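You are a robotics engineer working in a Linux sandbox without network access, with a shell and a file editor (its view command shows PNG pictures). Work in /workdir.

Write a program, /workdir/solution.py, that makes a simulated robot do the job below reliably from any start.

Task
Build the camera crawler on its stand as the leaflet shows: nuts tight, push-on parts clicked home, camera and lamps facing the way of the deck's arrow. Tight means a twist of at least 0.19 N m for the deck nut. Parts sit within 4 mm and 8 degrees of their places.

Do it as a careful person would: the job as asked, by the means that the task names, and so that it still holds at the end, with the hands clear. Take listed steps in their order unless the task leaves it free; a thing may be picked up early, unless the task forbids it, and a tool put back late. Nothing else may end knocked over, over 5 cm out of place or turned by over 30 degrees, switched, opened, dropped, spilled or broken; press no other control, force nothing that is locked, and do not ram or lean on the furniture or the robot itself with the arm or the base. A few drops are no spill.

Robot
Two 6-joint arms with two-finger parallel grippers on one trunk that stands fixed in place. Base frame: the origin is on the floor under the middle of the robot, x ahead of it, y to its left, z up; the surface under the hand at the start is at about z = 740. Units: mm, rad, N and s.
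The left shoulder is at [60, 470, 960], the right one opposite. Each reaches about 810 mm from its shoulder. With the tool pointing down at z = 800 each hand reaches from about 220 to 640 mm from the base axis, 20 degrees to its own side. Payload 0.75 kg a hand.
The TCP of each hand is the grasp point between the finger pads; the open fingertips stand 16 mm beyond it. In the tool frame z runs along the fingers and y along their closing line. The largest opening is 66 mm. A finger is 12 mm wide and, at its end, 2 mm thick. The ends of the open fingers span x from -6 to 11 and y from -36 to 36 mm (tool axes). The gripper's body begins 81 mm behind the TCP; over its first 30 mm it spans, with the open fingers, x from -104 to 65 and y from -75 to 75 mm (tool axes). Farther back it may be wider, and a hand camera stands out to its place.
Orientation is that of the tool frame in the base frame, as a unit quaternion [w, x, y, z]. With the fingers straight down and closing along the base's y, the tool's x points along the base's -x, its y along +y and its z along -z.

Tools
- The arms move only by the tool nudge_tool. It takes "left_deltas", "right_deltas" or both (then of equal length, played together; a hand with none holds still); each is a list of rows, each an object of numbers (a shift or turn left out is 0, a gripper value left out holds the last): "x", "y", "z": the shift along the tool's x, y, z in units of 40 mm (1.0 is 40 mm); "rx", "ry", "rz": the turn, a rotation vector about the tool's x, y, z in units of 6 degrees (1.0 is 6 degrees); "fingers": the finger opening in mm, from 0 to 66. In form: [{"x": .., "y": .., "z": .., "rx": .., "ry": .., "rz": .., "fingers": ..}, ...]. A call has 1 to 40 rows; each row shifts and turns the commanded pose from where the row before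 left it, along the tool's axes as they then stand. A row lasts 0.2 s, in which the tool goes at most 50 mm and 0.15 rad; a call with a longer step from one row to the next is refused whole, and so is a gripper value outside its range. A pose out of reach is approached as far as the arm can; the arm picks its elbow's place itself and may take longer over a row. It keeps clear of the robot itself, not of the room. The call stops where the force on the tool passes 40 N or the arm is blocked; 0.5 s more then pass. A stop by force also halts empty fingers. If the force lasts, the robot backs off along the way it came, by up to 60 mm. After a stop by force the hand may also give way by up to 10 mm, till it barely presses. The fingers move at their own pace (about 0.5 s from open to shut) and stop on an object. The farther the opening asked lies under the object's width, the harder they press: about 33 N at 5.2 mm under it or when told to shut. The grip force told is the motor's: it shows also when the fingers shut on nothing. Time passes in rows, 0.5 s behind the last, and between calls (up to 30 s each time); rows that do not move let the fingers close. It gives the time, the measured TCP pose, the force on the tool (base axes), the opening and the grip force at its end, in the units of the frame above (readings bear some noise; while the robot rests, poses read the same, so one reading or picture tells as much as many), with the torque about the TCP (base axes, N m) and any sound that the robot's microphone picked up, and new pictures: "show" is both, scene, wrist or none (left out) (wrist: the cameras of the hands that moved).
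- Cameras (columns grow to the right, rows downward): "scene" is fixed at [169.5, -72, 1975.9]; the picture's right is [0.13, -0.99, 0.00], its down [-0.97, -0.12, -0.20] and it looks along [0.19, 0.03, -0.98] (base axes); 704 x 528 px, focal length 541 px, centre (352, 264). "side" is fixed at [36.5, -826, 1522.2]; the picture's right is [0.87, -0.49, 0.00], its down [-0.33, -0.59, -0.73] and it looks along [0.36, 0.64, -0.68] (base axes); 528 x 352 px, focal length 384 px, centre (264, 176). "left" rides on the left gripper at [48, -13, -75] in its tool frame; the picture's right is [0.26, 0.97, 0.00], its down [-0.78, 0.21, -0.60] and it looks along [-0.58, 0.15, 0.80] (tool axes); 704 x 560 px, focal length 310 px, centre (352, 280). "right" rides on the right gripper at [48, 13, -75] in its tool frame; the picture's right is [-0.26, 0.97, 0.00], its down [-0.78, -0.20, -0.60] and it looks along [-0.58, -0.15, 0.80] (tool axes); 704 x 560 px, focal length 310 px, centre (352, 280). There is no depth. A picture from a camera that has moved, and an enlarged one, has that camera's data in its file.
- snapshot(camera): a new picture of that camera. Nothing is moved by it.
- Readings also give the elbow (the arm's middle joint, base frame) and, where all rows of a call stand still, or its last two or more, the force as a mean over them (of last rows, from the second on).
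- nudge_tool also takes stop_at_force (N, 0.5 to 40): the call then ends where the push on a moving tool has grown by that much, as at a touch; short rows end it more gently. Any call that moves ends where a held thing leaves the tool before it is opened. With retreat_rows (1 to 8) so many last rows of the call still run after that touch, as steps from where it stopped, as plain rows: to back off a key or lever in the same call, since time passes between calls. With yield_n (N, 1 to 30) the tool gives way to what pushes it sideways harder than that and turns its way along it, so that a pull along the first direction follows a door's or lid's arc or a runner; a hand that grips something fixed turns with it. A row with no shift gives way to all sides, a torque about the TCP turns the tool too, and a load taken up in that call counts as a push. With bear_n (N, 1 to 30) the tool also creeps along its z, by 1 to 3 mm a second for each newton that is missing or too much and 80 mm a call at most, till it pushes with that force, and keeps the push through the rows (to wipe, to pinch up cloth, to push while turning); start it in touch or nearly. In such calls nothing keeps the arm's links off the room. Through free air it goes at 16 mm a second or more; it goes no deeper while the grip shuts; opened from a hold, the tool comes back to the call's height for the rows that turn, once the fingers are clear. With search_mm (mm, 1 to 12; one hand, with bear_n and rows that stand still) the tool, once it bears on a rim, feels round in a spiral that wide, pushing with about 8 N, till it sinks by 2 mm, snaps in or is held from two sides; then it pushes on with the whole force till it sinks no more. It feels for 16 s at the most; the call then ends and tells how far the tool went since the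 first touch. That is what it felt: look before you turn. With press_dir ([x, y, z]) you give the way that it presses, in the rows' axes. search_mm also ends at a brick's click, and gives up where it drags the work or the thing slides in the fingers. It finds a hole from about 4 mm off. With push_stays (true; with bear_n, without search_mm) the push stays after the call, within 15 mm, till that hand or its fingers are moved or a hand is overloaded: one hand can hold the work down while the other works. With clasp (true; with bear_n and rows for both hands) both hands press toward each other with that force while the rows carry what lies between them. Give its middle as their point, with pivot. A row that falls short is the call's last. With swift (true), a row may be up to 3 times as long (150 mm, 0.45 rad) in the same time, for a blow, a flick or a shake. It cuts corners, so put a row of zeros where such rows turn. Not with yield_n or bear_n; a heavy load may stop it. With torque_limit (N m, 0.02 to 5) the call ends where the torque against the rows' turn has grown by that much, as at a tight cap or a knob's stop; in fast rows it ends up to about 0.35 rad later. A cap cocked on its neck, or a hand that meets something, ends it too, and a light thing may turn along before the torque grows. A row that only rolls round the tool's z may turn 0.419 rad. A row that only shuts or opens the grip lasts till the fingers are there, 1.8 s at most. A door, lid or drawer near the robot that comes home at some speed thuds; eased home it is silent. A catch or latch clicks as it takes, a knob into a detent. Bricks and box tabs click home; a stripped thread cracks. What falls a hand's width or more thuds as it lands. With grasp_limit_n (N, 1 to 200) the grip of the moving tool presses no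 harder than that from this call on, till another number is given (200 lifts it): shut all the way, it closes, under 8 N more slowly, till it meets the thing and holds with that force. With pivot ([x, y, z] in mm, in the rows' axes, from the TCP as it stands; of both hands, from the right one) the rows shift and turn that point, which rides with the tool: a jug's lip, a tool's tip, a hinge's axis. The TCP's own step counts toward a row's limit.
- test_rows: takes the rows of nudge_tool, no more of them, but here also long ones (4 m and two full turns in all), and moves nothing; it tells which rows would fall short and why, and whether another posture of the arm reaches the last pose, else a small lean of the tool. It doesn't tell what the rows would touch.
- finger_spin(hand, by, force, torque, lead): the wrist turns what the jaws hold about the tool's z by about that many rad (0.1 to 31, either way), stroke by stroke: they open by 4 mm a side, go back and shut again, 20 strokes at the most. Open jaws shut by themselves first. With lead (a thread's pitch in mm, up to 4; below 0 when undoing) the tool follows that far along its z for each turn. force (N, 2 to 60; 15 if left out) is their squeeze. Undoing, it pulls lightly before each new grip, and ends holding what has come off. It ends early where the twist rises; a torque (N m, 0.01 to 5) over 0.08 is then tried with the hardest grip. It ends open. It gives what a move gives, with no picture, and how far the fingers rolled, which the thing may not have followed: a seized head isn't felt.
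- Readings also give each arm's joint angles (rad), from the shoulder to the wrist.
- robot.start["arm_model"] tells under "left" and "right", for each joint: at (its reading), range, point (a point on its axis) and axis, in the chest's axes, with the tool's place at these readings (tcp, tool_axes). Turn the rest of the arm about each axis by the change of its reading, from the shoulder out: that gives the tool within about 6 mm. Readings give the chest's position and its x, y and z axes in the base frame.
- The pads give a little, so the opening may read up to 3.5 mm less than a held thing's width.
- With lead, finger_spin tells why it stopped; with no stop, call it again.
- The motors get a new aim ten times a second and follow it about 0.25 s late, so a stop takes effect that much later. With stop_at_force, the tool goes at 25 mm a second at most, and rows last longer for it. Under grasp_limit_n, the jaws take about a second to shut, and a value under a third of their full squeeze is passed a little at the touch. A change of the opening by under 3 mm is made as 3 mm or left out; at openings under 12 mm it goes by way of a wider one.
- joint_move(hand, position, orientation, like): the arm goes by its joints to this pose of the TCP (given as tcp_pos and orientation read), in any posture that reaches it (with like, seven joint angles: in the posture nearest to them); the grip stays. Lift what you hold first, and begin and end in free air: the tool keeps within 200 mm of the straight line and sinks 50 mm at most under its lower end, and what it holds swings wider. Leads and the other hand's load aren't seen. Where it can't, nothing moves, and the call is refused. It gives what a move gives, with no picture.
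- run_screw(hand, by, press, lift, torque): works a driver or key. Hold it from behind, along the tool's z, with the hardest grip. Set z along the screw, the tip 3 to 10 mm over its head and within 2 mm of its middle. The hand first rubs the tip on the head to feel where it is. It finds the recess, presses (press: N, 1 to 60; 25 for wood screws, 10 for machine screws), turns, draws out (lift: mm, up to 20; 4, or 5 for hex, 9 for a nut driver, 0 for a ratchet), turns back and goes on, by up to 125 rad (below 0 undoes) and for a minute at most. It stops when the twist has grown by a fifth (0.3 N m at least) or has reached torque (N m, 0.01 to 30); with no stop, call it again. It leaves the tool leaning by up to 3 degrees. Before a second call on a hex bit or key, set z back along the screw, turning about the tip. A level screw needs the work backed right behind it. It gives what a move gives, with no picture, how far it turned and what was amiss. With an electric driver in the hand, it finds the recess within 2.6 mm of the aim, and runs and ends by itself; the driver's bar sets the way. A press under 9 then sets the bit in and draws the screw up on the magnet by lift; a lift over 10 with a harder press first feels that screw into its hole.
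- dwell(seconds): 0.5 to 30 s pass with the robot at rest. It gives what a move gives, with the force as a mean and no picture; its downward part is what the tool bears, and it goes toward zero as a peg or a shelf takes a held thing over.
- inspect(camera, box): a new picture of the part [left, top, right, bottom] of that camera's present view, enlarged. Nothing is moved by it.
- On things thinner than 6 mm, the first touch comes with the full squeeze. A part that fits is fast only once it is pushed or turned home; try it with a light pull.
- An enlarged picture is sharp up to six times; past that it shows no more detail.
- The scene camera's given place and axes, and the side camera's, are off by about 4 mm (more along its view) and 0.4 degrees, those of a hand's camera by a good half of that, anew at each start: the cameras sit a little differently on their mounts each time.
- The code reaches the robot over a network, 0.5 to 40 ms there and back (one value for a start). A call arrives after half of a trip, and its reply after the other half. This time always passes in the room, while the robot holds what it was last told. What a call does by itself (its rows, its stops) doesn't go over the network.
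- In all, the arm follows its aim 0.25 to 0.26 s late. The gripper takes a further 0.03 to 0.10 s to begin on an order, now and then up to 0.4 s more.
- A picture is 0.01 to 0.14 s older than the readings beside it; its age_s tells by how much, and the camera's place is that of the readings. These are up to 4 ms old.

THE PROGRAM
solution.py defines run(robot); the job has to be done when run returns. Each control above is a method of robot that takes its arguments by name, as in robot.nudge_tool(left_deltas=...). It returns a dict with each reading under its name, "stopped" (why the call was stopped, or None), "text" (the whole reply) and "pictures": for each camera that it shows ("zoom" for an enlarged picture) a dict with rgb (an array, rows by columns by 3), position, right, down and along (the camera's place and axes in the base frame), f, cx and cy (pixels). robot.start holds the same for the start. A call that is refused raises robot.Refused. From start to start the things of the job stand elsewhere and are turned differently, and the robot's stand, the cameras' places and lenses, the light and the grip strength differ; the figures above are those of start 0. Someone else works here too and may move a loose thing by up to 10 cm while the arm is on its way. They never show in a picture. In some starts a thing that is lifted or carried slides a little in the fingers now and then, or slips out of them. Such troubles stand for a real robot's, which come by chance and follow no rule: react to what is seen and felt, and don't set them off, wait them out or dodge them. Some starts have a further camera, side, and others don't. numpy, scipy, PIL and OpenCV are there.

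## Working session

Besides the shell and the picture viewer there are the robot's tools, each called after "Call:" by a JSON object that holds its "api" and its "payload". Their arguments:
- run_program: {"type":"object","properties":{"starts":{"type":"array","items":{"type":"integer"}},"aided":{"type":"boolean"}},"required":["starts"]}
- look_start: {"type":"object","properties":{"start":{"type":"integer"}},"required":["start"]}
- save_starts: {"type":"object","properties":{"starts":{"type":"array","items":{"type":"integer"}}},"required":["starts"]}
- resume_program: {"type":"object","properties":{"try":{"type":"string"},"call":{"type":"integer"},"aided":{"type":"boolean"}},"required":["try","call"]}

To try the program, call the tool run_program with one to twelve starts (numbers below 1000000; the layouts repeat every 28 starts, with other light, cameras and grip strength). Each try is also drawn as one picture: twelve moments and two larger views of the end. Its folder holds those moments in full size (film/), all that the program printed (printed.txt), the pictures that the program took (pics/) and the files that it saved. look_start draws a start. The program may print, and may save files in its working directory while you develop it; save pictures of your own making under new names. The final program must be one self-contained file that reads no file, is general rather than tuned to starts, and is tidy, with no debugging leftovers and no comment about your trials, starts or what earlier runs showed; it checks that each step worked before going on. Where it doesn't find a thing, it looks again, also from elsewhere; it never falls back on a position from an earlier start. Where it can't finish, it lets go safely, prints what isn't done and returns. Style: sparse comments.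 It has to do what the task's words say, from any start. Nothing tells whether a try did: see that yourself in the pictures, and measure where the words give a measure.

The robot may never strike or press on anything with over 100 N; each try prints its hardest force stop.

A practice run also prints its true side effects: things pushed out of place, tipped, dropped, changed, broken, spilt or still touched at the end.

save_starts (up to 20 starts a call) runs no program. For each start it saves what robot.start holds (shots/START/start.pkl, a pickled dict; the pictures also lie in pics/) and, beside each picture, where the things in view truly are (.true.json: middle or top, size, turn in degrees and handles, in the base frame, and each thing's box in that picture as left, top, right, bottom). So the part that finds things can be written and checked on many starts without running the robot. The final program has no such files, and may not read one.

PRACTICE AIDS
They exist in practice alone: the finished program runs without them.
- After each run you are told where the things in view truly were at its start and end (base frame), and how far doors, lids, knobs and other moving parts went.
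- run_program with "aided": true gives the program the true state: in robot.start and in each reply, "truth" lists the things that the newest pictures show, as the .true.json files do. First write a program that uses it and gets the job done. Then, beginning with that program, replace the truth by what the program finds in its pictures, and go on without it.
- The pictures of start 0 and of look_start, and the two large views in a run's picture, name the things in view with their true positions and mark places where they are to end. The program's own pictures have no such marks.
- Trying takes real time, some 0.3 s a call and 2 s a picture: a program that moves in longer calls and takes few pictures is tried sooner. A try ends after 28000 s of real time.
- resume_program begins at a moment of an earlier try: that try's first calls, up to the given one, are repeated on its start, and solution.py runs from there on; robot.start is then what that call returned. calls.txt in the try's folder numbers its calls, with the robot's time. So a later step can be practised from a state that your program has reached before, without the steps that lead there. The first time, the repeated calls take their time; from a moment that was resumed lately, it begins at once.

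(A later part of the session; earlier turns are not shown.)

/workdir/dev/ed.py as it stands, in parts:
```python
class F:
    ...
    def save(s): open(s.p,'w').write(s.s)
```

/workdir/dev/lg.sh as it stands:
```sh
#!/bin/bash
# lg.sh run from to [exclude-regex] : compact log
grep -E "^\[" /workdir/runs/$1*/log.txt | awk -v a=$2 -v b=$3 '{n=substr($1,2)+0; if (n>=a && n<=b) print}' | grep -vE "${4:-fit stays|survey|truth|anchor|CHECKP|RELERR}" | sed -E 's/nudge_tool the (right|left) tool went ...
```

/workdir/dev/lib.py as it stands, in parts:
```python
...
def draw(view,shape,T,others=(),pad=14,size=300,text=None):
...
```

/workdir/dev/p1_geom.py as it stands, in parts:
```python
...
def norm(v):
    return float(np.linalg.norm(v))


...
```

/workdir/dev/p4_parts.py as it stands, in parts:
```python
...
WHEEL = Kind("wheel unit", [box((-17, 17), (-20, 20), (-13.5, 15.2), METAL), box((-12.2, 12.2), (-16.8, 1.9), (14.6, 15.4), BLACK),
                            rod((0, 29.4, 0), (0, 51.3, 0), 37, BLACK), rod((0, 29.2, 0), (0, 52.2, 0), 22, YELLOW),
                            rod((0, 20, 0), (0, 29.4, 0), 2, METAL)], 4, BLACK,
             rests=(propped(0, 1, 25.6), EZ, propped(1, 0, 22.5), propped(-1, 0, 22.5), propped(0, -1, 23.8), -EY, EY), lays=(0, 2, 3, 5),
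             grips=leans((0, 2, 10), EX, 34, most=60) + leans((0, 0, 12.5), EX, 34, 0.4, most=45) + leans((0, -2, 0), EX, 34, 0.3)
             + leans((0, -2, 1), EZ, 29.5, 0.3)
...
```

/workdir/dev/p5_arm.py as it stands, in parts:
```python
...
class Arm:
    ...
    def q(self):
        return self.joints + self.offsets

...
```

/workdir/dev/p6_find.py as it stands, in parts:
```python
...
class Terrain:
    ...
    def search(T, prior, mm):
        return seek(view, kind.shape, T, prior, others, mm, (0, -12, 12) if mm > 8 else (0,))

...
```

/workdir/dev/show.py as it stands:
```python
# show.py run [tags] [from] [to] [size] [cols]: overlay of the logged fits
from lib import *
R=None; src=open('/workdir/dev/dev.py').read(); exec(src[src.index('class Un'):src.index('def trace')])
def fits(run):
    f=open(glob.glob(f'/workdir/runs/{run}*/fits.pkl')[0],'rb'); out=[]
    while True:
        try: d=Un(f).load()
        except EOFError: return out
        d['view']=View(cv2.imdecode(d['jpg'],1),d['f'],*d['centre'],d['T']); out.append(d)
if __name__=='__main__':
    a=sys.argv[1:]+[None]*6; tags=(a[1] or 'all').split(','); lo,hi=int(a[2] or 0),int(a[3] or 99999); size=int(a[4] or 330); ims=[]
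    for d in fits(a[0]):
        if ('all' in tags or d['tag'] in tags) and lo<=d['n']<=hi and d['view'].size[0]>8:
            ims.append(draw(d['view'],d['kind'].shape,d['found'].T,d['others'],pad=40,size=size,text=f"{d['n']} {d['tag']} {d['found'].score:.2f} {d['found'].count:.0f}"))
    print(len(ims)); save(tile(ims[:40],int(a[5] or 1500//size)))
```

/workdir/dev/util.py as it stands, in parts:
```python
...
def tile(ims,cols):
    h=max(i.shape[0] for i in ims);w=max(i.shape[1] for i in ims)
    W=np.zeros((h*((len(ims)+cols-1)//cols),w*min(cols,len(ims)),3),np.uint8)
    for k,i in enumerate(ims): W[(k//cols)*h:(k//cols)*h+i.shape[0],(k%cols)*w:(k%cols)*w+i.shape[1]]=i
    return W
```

View /workdir/pics/m.png

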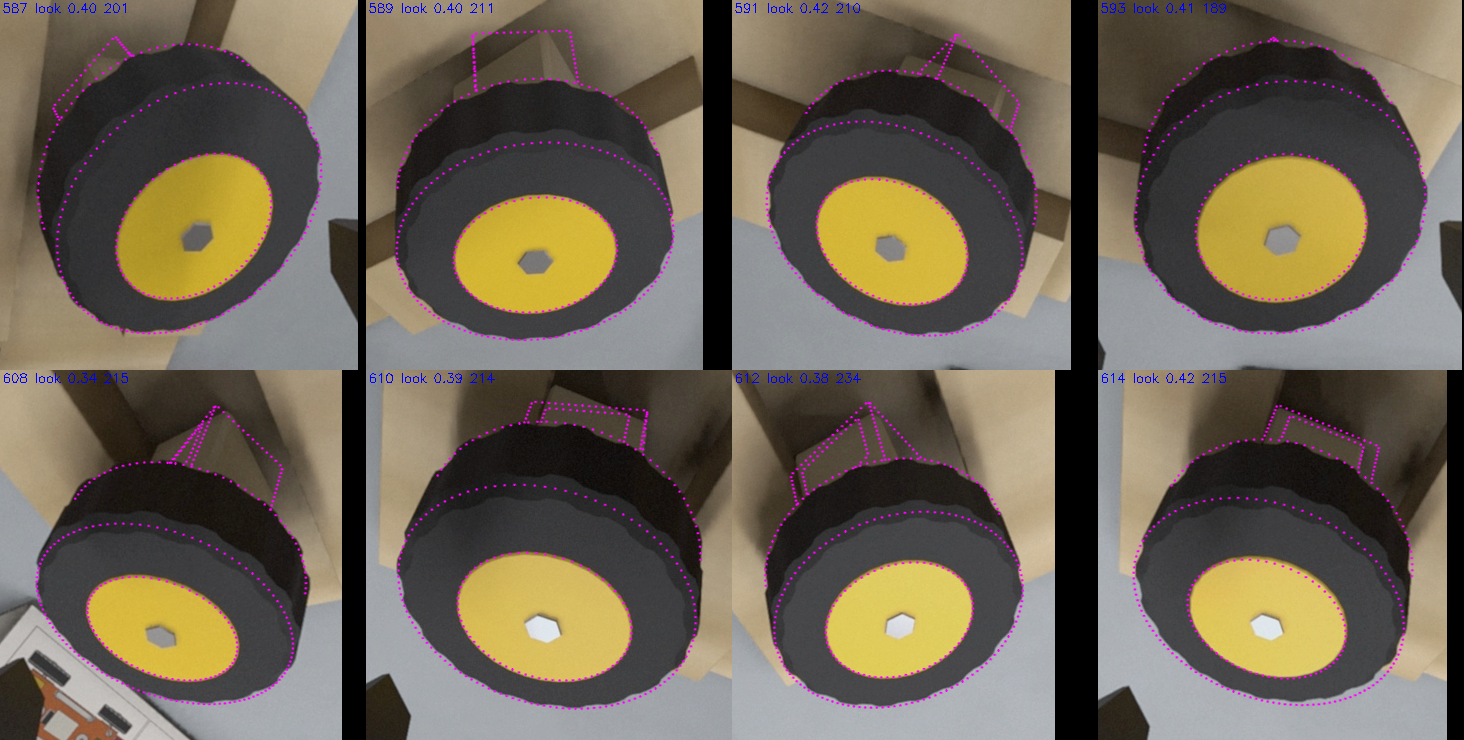

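```bash
cd /workdir/dev; python3 - <<'E'
from show import *
ims=[]
for run,ns in (('040_start1018',(172,336,349,497,511)),('040_start1015',range(570,586))):
  for d in fits(run):
    if d['n'] in ns and d['view'].size[0]>8 and d['tag'] in('look','held','heldfar'):
        ims.append(draw(d['view'],d['kind'].shape,d['found'].T,d['others'],pad=90,size=370,text=f"{d['n']} {d['tag']} {d['found'].score:.2f} {d['found'].count:.0f}"))
save(tile(ims[:8],4))
E
./lg.sh 040_start1015 565 590; for d in /workdir/runs/0{3[5-9],40}_start*; do echo -n "$(basename $d) picks $(grep -c '] pinch' $d/log.txt) drops $(grep -cE 'TROUBLE.*(left the tool|slipped out)' $d/log.txt); "; done; sed -n '509,513p;347,351p;180,182p' /workdir/runs/040_start1018/calls.txt | cut -c1-250
```

```text
[570] base chassis 0.76 643 [0.1 -0.3 -0.9 -0. -0.1 0.2] at [411.5 -77.8 785.1] 
[571] seated wheel 0.57 252 [0.9 -0.2 -0.5 -0.4 -0.8 -0.2] at [334.8 -51.8 808.5] [0. 0. 0. 0.]
[575] look wheel 0.65 244 [0.5 0.8 0.2 0. 0.3 0.2] at [361. -491.2 761.1] [3.5 -0.2 0. 0.]
[584] pinch 33.40 34.00 [-0.3 0.5 0.2 -0. 0.2 0.]
[585] TEXT nudge_tool : the held thing left the tool CMD=MEAS
[585] TROUBLE the right arm was stopped: : the held thing left the tool; the commanded pose is now the measured one 
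035_start1009 picks 15 drops 1; 035_start1013 picks 3 drops 0; 035_start1020 picks 18 drops 3; 035_start1028 picks 22 drops 2; 036_start1009 picks 1 drops 0; 037_start1008 picks 30 drops 0; 037_start1009 picks 24 drops 0; 037_start1010 picks 43 drops 1; 037_start1011 picks 24 drops 0; 037_start1012 picks 19 drops 0; 037_start1013 picks 14 drops 0; 037_start1014 picks 18 drops 0; 038_start1008 picks 0 drops 0; 038_start1009 picks 0 drops 0; 038_start1010 picks 0 drops 0; 038_start1013 picks 0 drops 0; 039_start1008 picks 0 drops 0; 039_start1010 picks 0 drops 0; 039_start1013 picks 0 drops 0; 039_start1014 picks 0 drops 0; 040_start1015 picks 36 drops 1; 040_start1016 picks 33 drops 0; 040_start1017 picks 15 drops 0; 040_start1018 picks 14 drops 3; 040_start1019 picks 29 drops 0; 040_start1020 picks 17 drops 0; 040_start1021 picks 30 drops 0; 180 412.8 s nudge_tool
181 414.5 s nudge_tool
182 415.4 s nudge_tool
347 681.2 s nudge_tool
348 682.7 s nudge_tool
349 682.7 s inspect
350 685.3 s nudge_tool
351 686.3 s nudge_tool
509 927.6 s nudge_tool
510 929.4 s nudge_tool
511 929.4 s inspect
512 931.6 s nudge_tool
513 932.5 s nudge_tool
```

View /workdir/pics/m.png

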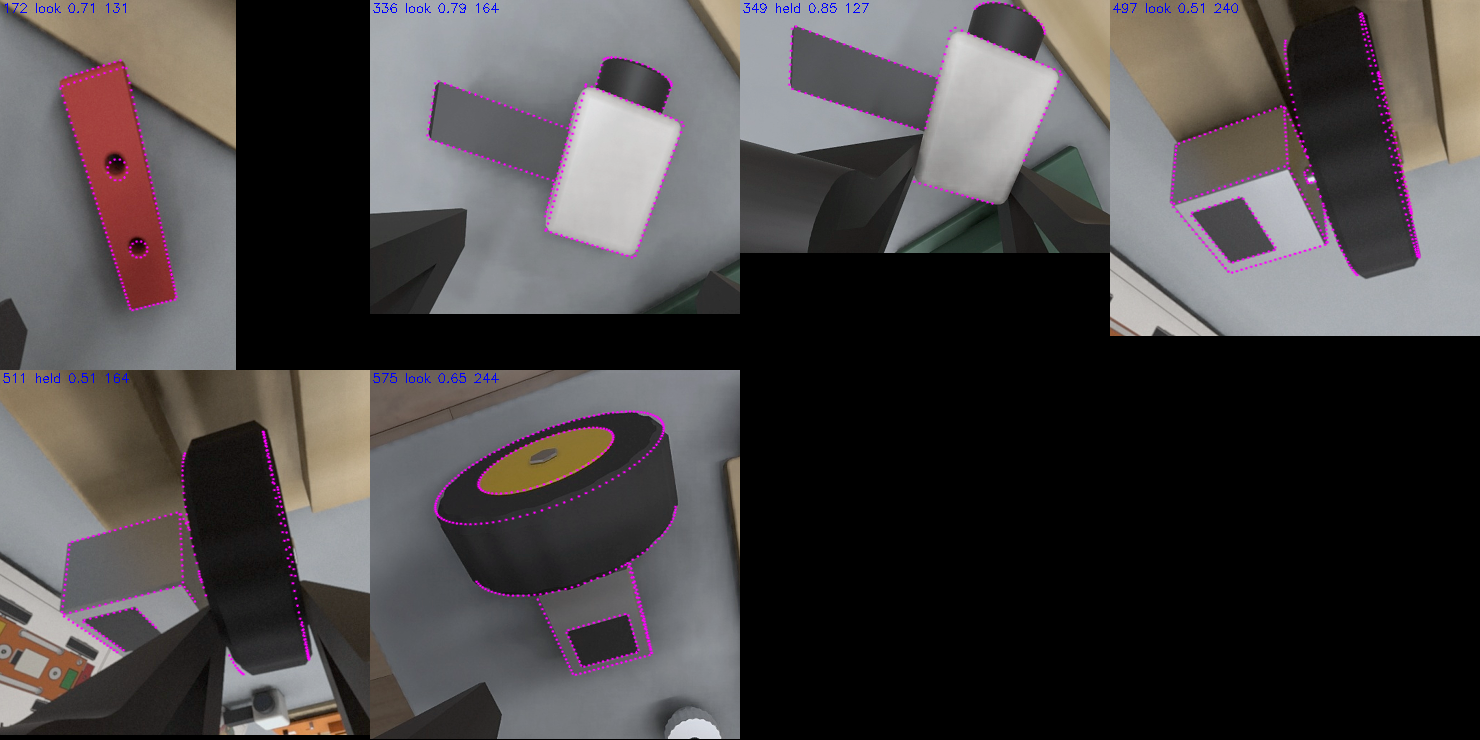

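```bash
cd /workdir/dev; ./lg.sh 040_start1020 545 925 "fit stays|survey|anchor|CHECKP|RELERR|say roll|fit held|fit base" 150
```

```text
[551] hover deck [0.3 0. 20.8 0.5 0.4 0.1] w29.90
[552] down deck [2. -1.7 17. -0.2 -0.4 0.] w29.90
[553] down deck [1.4 -0.8 16.9 -0.2 -0.4 0.] w29.90
[554] TEXT : [-4.1, 3.1, -16.9] | : SANK
[554] felt deck [-1.2 0.6 0.2 -1.7 -2. 0.2] w29.90
[555] seen deck [-1.4 0.6 0.2 -2. -1.3 0.2] w29.90
[563] seated deck 0.57 619 [-0.6 -0.6 -0.3 -0. 0.1 -0.3] at [368.7 31.3 829.7] 
[564] truth [('stand', 371.0, 32.0, -143.0, 0, [740.0, 796.0]), ('chassis', 371.0, 32.0, 37.0, 0, [786.0, 847.0]), ('deck', 370.0, 31.0, -144.0, 0, [8
[566] look deck nut 0.87 78 [1.5 -2.5 -0. -0.1 0. -0.] at [263.5 129.5 740.] 
[574] pinch 23.80 24.60 [0.8 -1.4 -1. -0.3 -0.2 -0.]
[591] hover deck nut [-0.9 0.2 18.5 0.6 0.3 0.2] w23.80
[592] down deck nut [1.2 -2.5 13.5 -0.3 -0.4 -0.2] w23.80
[593] down deck nut [-0.1 -1.6 12.6 -0.3 -0.2 -0.1] w23.80
[594] TEXT : [3.8, -1.6, -8.9] | : SANK
[594] felt deck nut [6.2 -6.1 3.2 -1.8 -1.6 0.2] w22.30
[596] seen deck nut [6.2 -6.1 3.2 -1.8 -1.6 0.2] w22.30
[612] hover deck nut [0.3 -0.5 16.9 -0. -0.2 0.1] w22.30
[613] down deck nut [2.2 -1.3 11.9 -0.7 -0.5 0.2] w22.30
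[614] down deck nut [2.5 -1.3 10.7 -0.2 -0.6 0.1] w22.30
[615] TEXT : [3.6, -6.3, -14.2] | : SANK
[615] felt deck nut [6.3 -8. -4. -1.1 -1.5 1.3] w22.30
[617] seen deck nut [11.1 -14. -3.5 -1.4 -1.5 1.1] w22.30
[632] hover deck nut [-1.6 -0.9 16.5 -0.3 -0. -0.1] w22.30
[633] down deck nut [-1.2 0.9 8. 0.5 0.1 -0.1] w22.30
[634] down deck nut [-0. -0.5 8.1 -0.1 -0.4 0.1] w22.30
[635] seen deck nut [1.3 -2.2 5.7 0.1 -0.4 0.1] w22.30
[642] seated deck nut 0.08 80 [0.6 -0.1 11.3 7. -8.1 -0.1] at [409.9 60.6 845.2] 
[645] seated deck nut 0.07 78 [0.6 0.3 12.7 7.5 -7.7 -0.1] at [410. 60.8 846.3] 
[648] seated deck nut 0.06 80 [-0.4 -0.5 13.8 -5.5 9.4 0.1] at [409.3 60.2 845.6] 
[649] truth [('stand', 371.0, 32.0, -143.0, 0, [740.0, 796.0]), ('chassis', 370.0, 32.0, 37.0, 0, [786.0, 847.0])] model [409.7 60.8 844.3] -144
[649] TROUBLE the deck nut is not home 
[663] look deck nut 0.69 79 [-0.5 -0.5 0. -0. -0. 0.4] at [386.9 -311.6 749.1] 
[670] pinch 22.30 24.60 [1.2 0.9 -1.1 0.3 -0.3 -0.4]
[685] hover deck nut [0.1 -0.7 16.1 0.6 -0.2 0.1] w22.30
[686] down deck nut [-0.2 -1.4 13. 0.1 0.1 -0.1] w22.30
[687] down deck nut [0.3 -0.3 11.8 0.3 0.1 -0.] w22.30
[688] TEXT : [0.4, -0.6, -2.6]
[688] felt deck nut [2. 1.2 3.5 3.7 -1.9 0.1] w22.00
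[689] seen deck nut [2.3 1.6 4.5 2.8 -1. -0.1] w22.00
[690] TEXT nudge_tool right hand out of reach, approached as far as the arm can: row 1 (row 1: the arm can't take that pose from this posture; short b
[690] TROUBLE the right arm was stopped: out of reach 
[716] look deck nut 0.63 78 [1. 0.6 -3.9 1.3 1.4 1.6] at [329.3 2.3 842.] 
[723] pinch 23.20 24.60 [0.7 -0.8 2.1 0. -0.2 -0.]
[740] hover deck nut [-0.1 1.2 14.8 -0.1 0.2 -0.] w22.30
[741] down deck nut [-0. 0.9 14. 0. -0.2 0.2] w22.30
[742] TEXT : [0.7, 0.7, -0.8]
[742] felt deck nut [2.5 -1.3 12.1 -2.2 -0.7 -3.8] w22.30
[743] seen deck nut [2.5 -1.3 12.1 -2.2 -0.7 -3.8] w22.30
[759] hover deck nut [0.7 -0.2 17.5 -0.1 0.4 0.1] w22.30
[760] down deck nut [1.8 -1.3 12.3 -0.5 -0.3 0.1] w22.30
[761] down deck nut [1.9 -1.3 12.3 -0.5 -0.7 0.1] w22.30
[762] TEXT : [0.0, 0.0, -0.7]
[762] felt deck nut [2.4 -2. 11.9 -2.2 -1.9 1.5] w22.30
[763] seen deck nut [2.4 -2. 11.9 -2.2 -1.9 1.5] w22.30
[778] hover deck nut [-0.9 -1.6 19.2 -0.1 0.1 -0.1] w22.30
[779] down deck nut [0.4 -3.2 18.9 -0.3 -0.5 -0.1] w22.30
[780] TEXT : [-0.2, 1.3, -1.3]
[780] felt deck nut [0.6 -2.3 17.5 -1.5 -1.1 -0.] w22.30
[781] seen deck nut [0.6 -2.3 17.5 -1.5 -1.1 -0.] w22.30
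[797] hover deck nut [1.4 0.8 14.6 0.5 -0.4 0.3] w22.30
[798] down deck nut [1.1 -0.1 9.1 -0.3 -0. 0.3] w22.30
[799] down deck nut [1.1 0.1 4.8 -0.3 -0.3 -0.1] w22.30
[800] down deck nut [1.2 0.1 4.7 -0.3 -0.3 -0.1] w22.30
[801] seen deck nut [0.9 0.3 5.2 -0.3 -0.4 -0.2] w22.30
[808] seated deck nut 0.50 80 [0.8 0.2 6.3 0.2 0.7 -0.] at [410.2 62.4 840.1] 
[809] truth [('stand', 371.0, 32.0, -143.0, 0, [740.0, 796.0]), ('chassis', 371.0, 32.0, 37.0, 0, [786.0, 847.0]), ('nut', 411.0, 62.0, 149.0, 0, [840
[880] TEXT nudge_tool : the torque grew by the amount asked CMD=MEAS
[890] truth [('stand', 371.0, 32.0, -143.0, 0, [740.0, 796.0]), ('chassis', 371.0, 32.0, 36.0, 0, [786.0, 847.0]), ('nut', 412.0, 61.0, 126.0, 0, [834
[892] look deck nut 0.19 107 [14.5 -0.3 0. -0. -0. 1.3] at [226. 253.4 752.3] 
[892] TROUBLE the deck nut is not where it was 
[906] look deck nut 0.34 57 [-0.5 0.3 -7.1 -13.3 -4.9 4.6] at [411.7 27.5 826.7] 
[906] TROUBLE the deck nut is not where it was 
[920] look deck nut 0.28 61 [0.5 1.1 -7.4 -8.4 -7.8 5.1] at [412.8 28.3 826.4] 
[920] TROUBLE the deck nut is not where it was 
```

```bash
cd /workdir/dev; cat > sh2.py <<'E'
# sh2.py run tags n1,n2-n3 size cols pad
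from show import *
a=sys.argv[1:]; ns=set()
for p in a[2].split(','): q=list(map(int,p.split('-'))); ns|=set(range(q[0],q[-1]+1))
size=int(a[3]); ims=[]
for d in fits(a[0]):
    if d['n'] in ns and d['view'].size[0]>8 and (a[1]=='all' or d['tag'] in a[1].split(',')):
        ims.append(draw(d['view'],d['kind'].shape,d['found'].T,d['others'],pad=int(a[5]) if len(a)>5 else 60,size=size,text=f"{d['n']} {d['tag']} {d['found'].score:.2f} {d['found'].count:.0f}"))
print(len(ims)); save(tile(ims[:36],int(a[4])))
E
python3 sh2.py 040_start1020 held,heldfar,seated,look 566-645,892-925 250 6 120; ./lg.sh 040_start1020 574 636 "fit stays|survey|anchor|CHECKP|say|TEXT" 150
```

```text
21
[574] pinch 23.80 24.60 [0.8 -1.4 -1. -0.3 -0.2 -0.]
[577] held deck nut 0.71 63 [1.7 -0.1 -1.3 0. 0.3 0.1] at [261.2 130.4 799.3] 
[579] held deck nut 0.44 64 [-0.3 0.1 0.3 -0.4 -0.2 -0.] at [410.7 66.3 897.4] 
[580] heldfar deck nut 0.43 64 [-0.1 0.1 0. -0.3 -0.1 0.] at [410.5 66.3 897.8] 
[581] base deck 0.72 326 [-0.2 -1. 0.3 -0. 0. -0.3] at [369.1 30.9 830.1] 
[586] held deck nut 0.41 62 [-0.1 0. 0. -0.3 0. 0.] at [409.9 59.8 852.8] 
[587] base deck 0.60 218 [0.3 -0.3 0.4 -0.1 -0. -0.] at [369.4 30.6 830.2] 
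[587] RELERR deck nut [-0.1 -0.4 1.2] tool [-0.2 -0.3 -1.2] base [0.6 0.4 -0.2]
[595] held deck nut 0.18 58 [0.2 -0. 2.1 0.1 0.3 -0.] at [416. 54.5 835.5] 
[596] heldfar deck nut 0.25 58 [2.4 0.1 -0.8 0.3 0.1 -0.1] at [414.7 56.4 838.2] 
[601] held deck nut 0.18 62 [2.5 0. -0.8 0.2 0. -0.1] at [406.9 61.6 901.4] 
[602] heldfar deck nut 0.34 61 [6.8 -0.2 -6.5 0.3 0.3 0.1] at [404.2 65. 907.2] 
[603] base deck 0.71 367 [-0.5 0.5 0.4 -0.1 -0. 0.] at [368.9 31.1 830.2] 
[606] held deck nut 0.23 57 [0.2 0. -0.5 0. 0. 0.] at [409.3 61. 857.1] 
[607] heldfar deck nut 0.22 58 [-8.6 0. 4.4 -0.3 -0. -0.1] at [414.5 53.9 852.3] 
[608] base deck 0.62 214 [0. 0.2 0.1 -0. -0. 0.] at [368.9 31.3 829.9] 
[608] RELERR deck nut [1.5 -2. -3.5] tool [-2.4 0. 3.5] base [1.1 -0.3 0.1]
[616] held deck nut 0.13 52 [-1.3 -0. 0.1 -0.1 0.2 -0.] at [416.2 51.8 829.7] 
[617] heldfar deck nut 0.45 51 [-7.7 0.1 -0.1 0.2 -0.3 0.1] at [420.2 46.8 830.2] 
[622] held deck nut 0.39 60 [-1.1 0. 1.5 -0.2 -0.2 0.] at [410.8 59.4 902.] 
[623] base deck 0.72 351 [0.1 -0.6 0.3 -0.1 -0. -0.2] at [369. 30.7 830.1] 
[628] held deck nut 0.35 57 [0.4 0. -0.8 0.1 -0.1 -0.1] at [408.4 61.6 856.2] 
[629] base deck 0.64 200 [0. 0.2 0.3 -0. -0. -0.] at [369.1 30.9 830.1] 
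[629] RELERR deck nut [-2.4 2.6 3.5] tool [3.5 -0.4 -3.4] base [0.9 0.1 -0.1]
[635] held deck nut 0.40 60 [-2.1 0. 2.3 -0.1 0.1 -0.] at [410.9 58.3 839.8] 
```

View /workdir/pics/m.png

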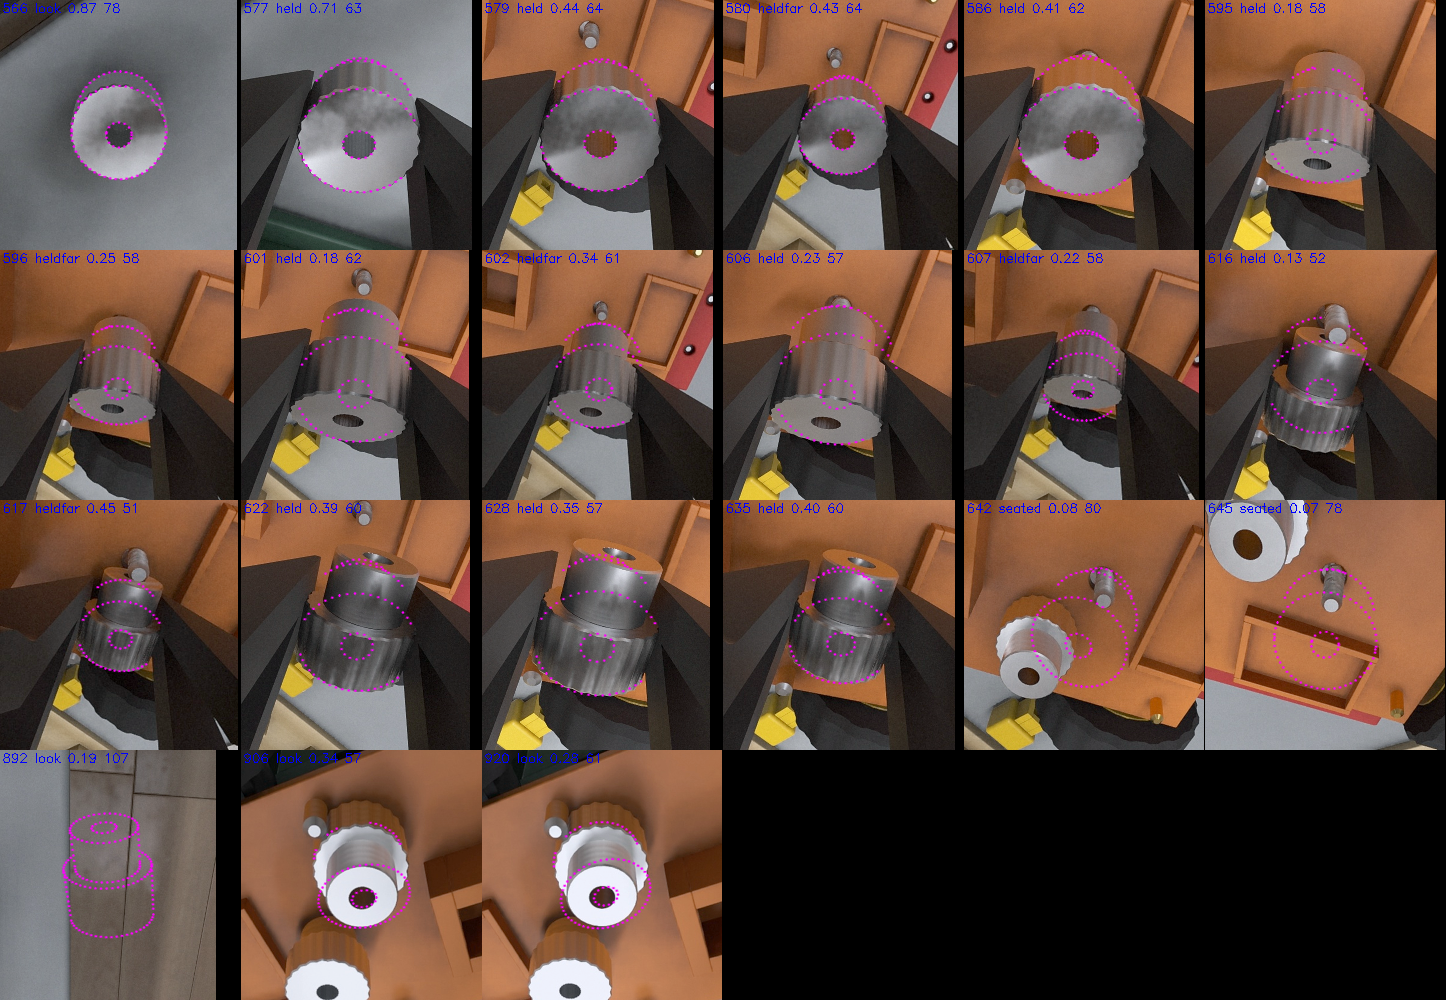

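```bash
cd /workdir/dev; cat > t52.py <<'E'
import re,glob,numpy as np
np.set_printoptions(precision=1,suppress=True,linewidth=200)
def v(l): return np.array(re.search(r'\[([^]]*)\]',l[l.index(']')+1:]).group(1).split(),float)
for d in sorted(glob.glob('/workdir/runs/0[34][07]_start10*')):
    L=[l for l in open(d+'/log.txt') if l.startswith('[')]; out={'l':[],'r':[]}; at=None
    for i,l in enumerate(L):
        if 'fit held' in l: at=np.array(re.search(r' at \[([^]]*)\]',l).group(1).split(),float)
        if 'RELERR' in l: pass
        if 'say hover' in l and 'say down' in L[i+1]:
            a,b=v(l),v(L[i+1]); dd=(b-a)[:3]
            best=None
            for s,y in (('l',470),('r',-470)):
                r=at[:2]-(60,y); n=np.linalg.norm(r); r/=n
                if best is None or n<best[0]: best=(n,s,[dd[:2]@r,dd[1]*r[0]-dd[0]*r[1],dd[2],a[:2]@r,b[:2]@r,np.linalg.norm(b[:2])])
            out[best[1]].append(best[2])
    for s in out:
        if len(out[s])>2: o=np.array(out[s]); print(d[-13:],s,len(o),'mean',o.mean(0),'sd',o.std(0))
E
python3 t52.py
```

```text
037_start1008 l 3 mean [ 0.9  1.1 -7.2  0.6  1.5  1.7] sd [0.7 0.9 1.6 0.8 1.4 1.4]
037_start1008 r 11 mean [-0.1 -0.1 -5.6  0.4  0.3  1. ] sd [0.9 0.7 3.3 0.6 0.7 0.3]
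037_start1009 r 20 mean [ 0.  -0.1 -6.   0.1  0.1  0.9] sd [1.  0.8 1.9 0.5 0.9 0.6]
037_start1010 l 13 mean [ 0.4  0.2 -5.5  0.2  0.6  1.1] sd [1.4 0.7 2.6 0.9 1.1 0.8]
037_start1010 r 6 mean [ 0.2 -0.4 -4.4  0.3  0.6  1. ] sd [1.  0.7 1.4 0.6 0.8 0.7]
037_start1011 l 4 mean [ 0.5 -0.2 -4.7  0.   0.5  1.3] sd [1.  1.1 0.8 0.4 0.9 0.7]
037_start1011 r 8 mean [ 0.8 -0.3 -5.5  0.   0.8  1.2] sd [0.7 1.5 1.9 0.3 0.6 1. ]
037_start1012 l 3 mean [ 0.2  0.6 -6.6 -0.2  0.   1. ] sd [0.9 1.5 2.7 0.2 0.8 0.7]
037_start1012 r 10 mean [ 0.6  0.  -5.1  0.   0.6  1.2] sd [1.5 0.9 1.7 0.4 1.4 1.1]
037_start1014 r 12 mean [ 0.3  0.2 -4.6  0.3  0.6  1.5] sd [1.  1.3 1.6 0.5 1.  0.6]
040_start1015 r 21 mean [ 0.1 -0.1 -4.9  0.1  0.2  0.8] sd [1.  0.7 2.9 0.7 0.8 0.5]
040_start1016 l 24 mean [ 0.   0.5 -5.  -0.1 -0.1  1.4] sd [1.5 1.1 3.1 0.9 1.1 1. ]
040_start1017 l 4 mean [ 0.3 -0.3 -6.6  0.2  0.5  1.1] sd [0.5 0.3 1.7 0.  0.5 0.4]
040_start1018 l 3 mean [ 1.2  0.1 -6.7 -1.   0.2  1.2] sd [1.1 1.4 2.6 0.6 0.5 0.9]
040_start1018 r 3 mean [ 0.9 -0.1 -5.8  0.   1.   1.4] sd [1.5 0.2 2.2 0.2 1.4 1. ]
040_start1019 l 19 mean [ 0.3  0.2 -5.4  0.1  0.3  1.1] sd [1.3 0.9 2.  0.6 1.2 0.8]
040_start1020 l 15 mean [ 0.6  0.1 -4.6  0.1  0.7  1.5] sd [1.3 0.7 2.1 0.5 1.4 0.9]
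040_start1020 r 3 mean [ 0.6 -1.3 -3.4 -0.2  0.3  1.8] sd [0.3 0.9 1.3 1.1 1.2 1.3]
040_start1021 l 6 mean [-0.   0.1 -4.   0.1  0.   0.8] sd [0.3 0.7 1.7 0.2 0.5 0.4]
040_start1021 r 20 mean [-0.3 -0.3 -4.5  0.2 -0.1  1.1] sd [1.5 0.9 1.5 0.8 1.  0.7]
```

```bash
cd /workdir/dev; cat > t53.py <<'E'
import re,glob,sys,numpy as np
def v(l): return np.array(re.search(r'\[([^]]*)\]',l[l.index(']')+1:]).group(1).split(),float)
res={}
for d in sorted(glob.glob('/workdir/runs/'+sys.argv[1]+'_start*')):
    cur=None
    for l in open(d+'/log.txt'):
        m=re.search(r'say (hover|down|felt|seen) ([a-z ]+) \[',l)
        if not m: continue
        w,k=m.groups(); x=v(l)
        if w=='hover': cur=dict(n=0,felt=False,first=None)
        elif cur is None: continue
        elif w=='down': cur['n']+=1; cur['last']=x; cur['first']=x if cur['first'] is None else cur['first']
        elif w=='felt': cur['felt']=True
        else:
            res.setdefault(k,[]).append(f"{np.hypot(*cur['first'][:2]):.1f}{'F' if cur['felt'] else 'd%d'%cur['n']}>{x[2]:.0f}"+(f"(!{np.hypot(*x[:2]):.0f})" if np.hypot(*x[:2])>4 else '')+(f"(t{np.hypot(*x[3:5]):.0f})" if np.hypot(*x[3:5])>6 else '')); cur=None
for k,r in res.items(): print(k,len(r),' '.join(r))
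E
python3 t53.py '0[34][07]'
```

```text
chassis 17 0.8F>2 0.8d3>6 0.7d4>0 0.9d3>1 3.5F>7 0.6F>-0 0.4d3>0 3.8F>9 2.3d3>1 2.3d3>1 0.7d2>1 0.3d2>1 1.1F>1 0.3d2>1 1.9d3>1 0.4d2>0 1.2d3>2
wheel unit 63 1.2F>0 0.9d4>0 1.0F>4(t10) 1.1d4>2 0.7d3>1 0.4d3>11 0.4d5>2 1.1F>-0 0.1d4>1(t6) 0.6F>8(!5) 1.0F>-2 0.6F>0 2.2F>8(t8) 2.3F>-2 0.9F>8(!5) 1.0F>-1 0.5F>4 2.5F>-0 3.9F>16(!4) 0.6d3>2 1.1F>-1 0.2F>-0 0.9d3>1 3.0F>-1 1.9d4>7 2.0F>15 0.8d5>1 1.4F>-0 1.0F>1 1.1F>1 1.4d3>0 0.5F>2 0.2d4>1 2.0F>1 2.2F>1 1.6F>-0 1.0F>15(!6)(t10) 1.6F>3 1.9d4>11(!7)(t6) 1.1d2>8 1.2F>8 0.4d3>2 1.6F>1 2.8F>15 0.7d4>-0 0.6d4>-1 2.4F>13(!10) 1.0d4>-1 1.1F>0 0.1F>3 1.5F>1 0.9d4>2 3.3F>16 1.9d6>2 0.5F>-0 1.0F>2 0.9d5>2 2.0F>10(!6) 1.7F>9 0.8F>-2 0.6d4>1 0.7F>1 0.9d5>2
battery 12 1.1d2>2 1.8d5>1 1.2F>1 0.4d3>0 0.3d3>7 0.2d3>3 1.3d3>2 1.5F>1 0.5d3>1 0.4d3>0 0.9d3>0 0.1d3>2
bumper 26 1.0d2>12 0.3d1>11 0.4d2>10 0.6d1>12 1.5d4>8 1.0d2>9 0.8d3>11 0.7d9>10 1.8d2>11 0.2d2>9 1.0d2>12 1.9d14>12 0.5d2>9 0.1d30>17 0.5d2>9 2.2d8>12 2.7d7>13(t9) 5.1d27>16(!11) 1.2d2>10 1.0d2>12 0.4d9>11 0.4d2>9 0.1d2>12 0.4d2>11 1.3d31>18 0.8d3>11
deck 12 1.2d6>2 0.9d3>11 3.3F>2 0.6d4>0 1.6d6>1 3.0F>0 0.9F>14 1.2d4>-0 0.5d4>1 1.1d5>0 2.6F>0 1.3d6>1
deck nut 27 1.6d2>7 0.9d2>7 0.7d2>7 1.7d2>8 0.5d2>5 0.5d3>6 1.1d2>6 1.7d3>6 2.0F>6 1.5F>5 0.8F>6 0.7d3>7 1.3d3>6 0.8d3>6 0.3d4>6 0.6d3>6 0.6d4>6 2.8F>3(!9) 2.6F>-4(!18) 1.5d2>6 1.4F>4 0.9F>12 2.2F>12 3.2F>18 1.1d3>5 0.4d3>7 0.1d3>8
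receiver 11 3.7F>2 1.6F>-0 1.6F>2 0.6F>2 0.2F>1 1.2F>1 0.7F>2 2.2F>3 2.6F>3 1.1F>2 0.4F>1
mast camera 7 1.0d4>6 0.5d4>1 0.8F>2 1.2d6>1 1.6F>1 0.7d5>2 1.4d8>2
lamp 13 0.5d4>2 0.1d4>1 0.8d2>2 0.4d2>2 0.8d3>2 0.6F>1 0.8F>2 0.7F>-0 1.7F>1 0.4d2>2 0.9F>-0(t7) 0.5F>1 1.0F>-0
antenna 12 0.7d4>-1 0.1d3>2 2.1F>6(t12) 0.7F>3 0.6d4>2 0.4d3>1 1.6F>-0 1.6F>2 1.7F>-0 0.7F>0 0.3d3>1 1.2F>-1
roll bar 12 2.6d2>-1 1.0d3>1 0.6d2>-0 0.3d3>2 1.2d2>-0 0.2d9>2 1.5d2>3(!8) 1.9d4>4 3.8d5>2 1.7d2>0 1.6d3>-0 0.3d4>2
```

```bash
cd /workdir/dev; ./lg.sh 040_start1015 380 402; ./lg.sh 040_start1015 636 650;  ./lg.sh 040_start1016 135 148; ./lg.sh 040_start1016 652 667; ./lg.sh 040_start1019 828 866; python3 - <<'E'
from show import *
ims=[]
for run,ns in (('040_start1015',[*range(390,401),*range(638,649)]),('040_start1016',[*range(136,148),*range(660,667)]),('040_start1019',range(835,865))):
  for d in fits(run):
    if d['n'] in ns and d['view'].size[0]>8 and (d['tag'] in('base',) or d['tag'] in ('look','held','heldfar') and d['kind'] is WHEEL):
        ims.append(draw(d['view'],d['kind'].shape,d['found'].T,d['others'],pad=50,size=300,text=f"{d['n']} {d['tag']} {d['found'].score:.2f} {d['found'].count:.0f}"))
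save(tile(ims[:20],5))
E
```

```text
[382] look stand 0.43 211 [0. -0.2 0.1 -0. -0.1 -0.1] at [411.4 -77.6 740.1] 
[385] look chassis 0.77 831 [-0.4 0. 0.2 0. -0.1 -0.] at [456.2 420.9 748.6] 
[391] pinch 55.50 56 [0.3 -0.7 -1.3 -0. 0. -0.]
[394] held chassis 0.71 367 [1.3 -0.1 -0.7 0.3 0.3 0.] at [453.8 420.7 797.8] 
[396] held chassis 0.75 395 [-1.8 0.1 3.6 -0.2 0. -0.2] at [379.3 -97.6 856.1] 
[397] base stand 0.44 57 [0.3 -0.1 -0. -0. 0. 0.1] at [411.6 -77.7 740.] 
[399] held chassis 0.74 395 [-0. 0. -0. -0. -0. 0.] at [398.8 -90. 852.4] 
[400] base stand 0.30 49 [0.5 0.4 -0.3 -0. 0. -0.] at [411.8 -77.2 739.7] 
[400] TROUBLE the crawler is not where it was 
[402] held chassis 0.74 395 [0. 0. -0. 0. -0. -0.] at [394.6 -85.5 877.] 
[637] look wheel 0.54 246 [-0.8 0.7 0.2 0. -0.4 0.5] at [633.6 -289.5 786.2] [0.5 -0.3 0. 0.]
[645] pinch 33.40 34.00 [-0.4 0.4 -1.6 -0.1 0.2 0.]
[648] held wheel 0.65 160 [0.6 -0.8 0.1 0.5 0.5 0.5] at [631.3 -288.3 833.1] [0.8 -0.3 0. 0.]
[648] TROUBLE the wheel is held the wrong way round 
[650] held wheel 0.60 116 [0.1 -0.5 -0.7 0. -0.2 0.1] at [631.9 -287.8 863.7] [0. 0. -0.2 -0.3]
[136] look wheel 0.60 258 [-1.1 0.3 -0.8 0.5 -0.9 -0.1] at [633.2 -192.5 785.2] [0.6 -0.3 0. 0.]
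[144] pinch 33.50 34.00 [0.4 0.9 2.1 0.3 -0.2 -0.]
[147] held wheel 0.57 159 [-0.7 -0.2 0.4 -0.4 -1. 0.] at [632.2 -192.2 825.5] [0.8 -0.3 0. 0.]
[147] TROUBLE the wheel is held the wrong way round 
[652] down bumper [-2.6 -2.7 17.6 -0.1 0.2 -0.7] w20.20
[654] down bumper [-3.3 -2.9 15.5 -0.2 -0.1 -1.1] w20.20
[655] down bumper [-3.3 -2.3 13.4 -0.3 -0. -1.1] w20.20
[656] down bumper [-3.1 -2.3 12. -0.2 -0. -1.] w20.00
[657] held bumper 0.43 98 [-2.4 0. -2.7 0.6 -9. -1.1] at [440.3 206.6 808.8] [5.5 -0.5]
[658] heldfar bumper 0.42 102 [-2.3 -0. -2.8 0.6 -9.1 -1.1] at [440.3 206.6 808.9] [5.5 -0.5]
[658] seen bumper [-0.1 -3.8 13.1 -4.2 -8. 0.4] w20.00
[662] held bumper 0.64 113 [0.6 0.4 -0.4 -1.9 -1. 0.2] at [322.8 204.4 876.6] [6.5 -0.5]
[663] base chassis 0.39 134 [4.3 5.6 -0.2 0. 0.1 2.6] at [396.2 113.6 785.8] 
[665] held bumper 0.67 117 [0.2 0.1 -0.2 -0.6 -0.4 -0.5] at [327. 263.1 882.2] [7.5 -0.5]
[666] base chassis 0.37 124 [-1. 2.8 0. 0. -0. 0.2] at [390.8 110.8 786.] 
[666] TROUBLE the crawler is not where it was 
[828] look mast camera 0.79 179 [0.4 0.3 -0.2 0. -0.1 0.2] at [471.1 170.6 759.8] 
[834] pinch 59.10 60 [-0.4 -0.5 0. 0.1 0. -0.]
[837] held mast camera 0.72 123 [-0.5 -0. 0. -0.2 -0.3 -0.] at [468.6 170.1 812.] 
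[839] held mast camera 0.64 124 [0.2 -0.1 -0.5 0. 0.4 -0.2] at [425.4 369.5 905.6] 
[840] base deck 0.00 0 [0. 0. 0. 0. 0. 0.] at [431.3 349.8 829.8] 
[842] held mast camera 0.66 124 [-0.1 0. 0.2 -0.1 -0.2 -0.] at [371.3 369.4 908.7] 
[843] base deck 0.00 0 [0. 0. 0. 0. 0. 0.] at [431.3 349.8 829.8] 
[843] TROUBLE the crawler is not where it was 
[845] held mast camera 0.70 124 [0. 0. -0. -0.1 0. -0.] at [370.4 369.1 939.2] 
[847] held mast camera 0.74 123 [-0.1 0.1 0.2 -0.1 -0.1 0.1] at [470.6 172.7 782.6] 
[864] look mast camera 0.07 175 [0.1 17. 0.3 -0. 0.1 3.3] at [471.3 187.6 760.] 
[864] TROUBLE the mast camera is not where it was 
```

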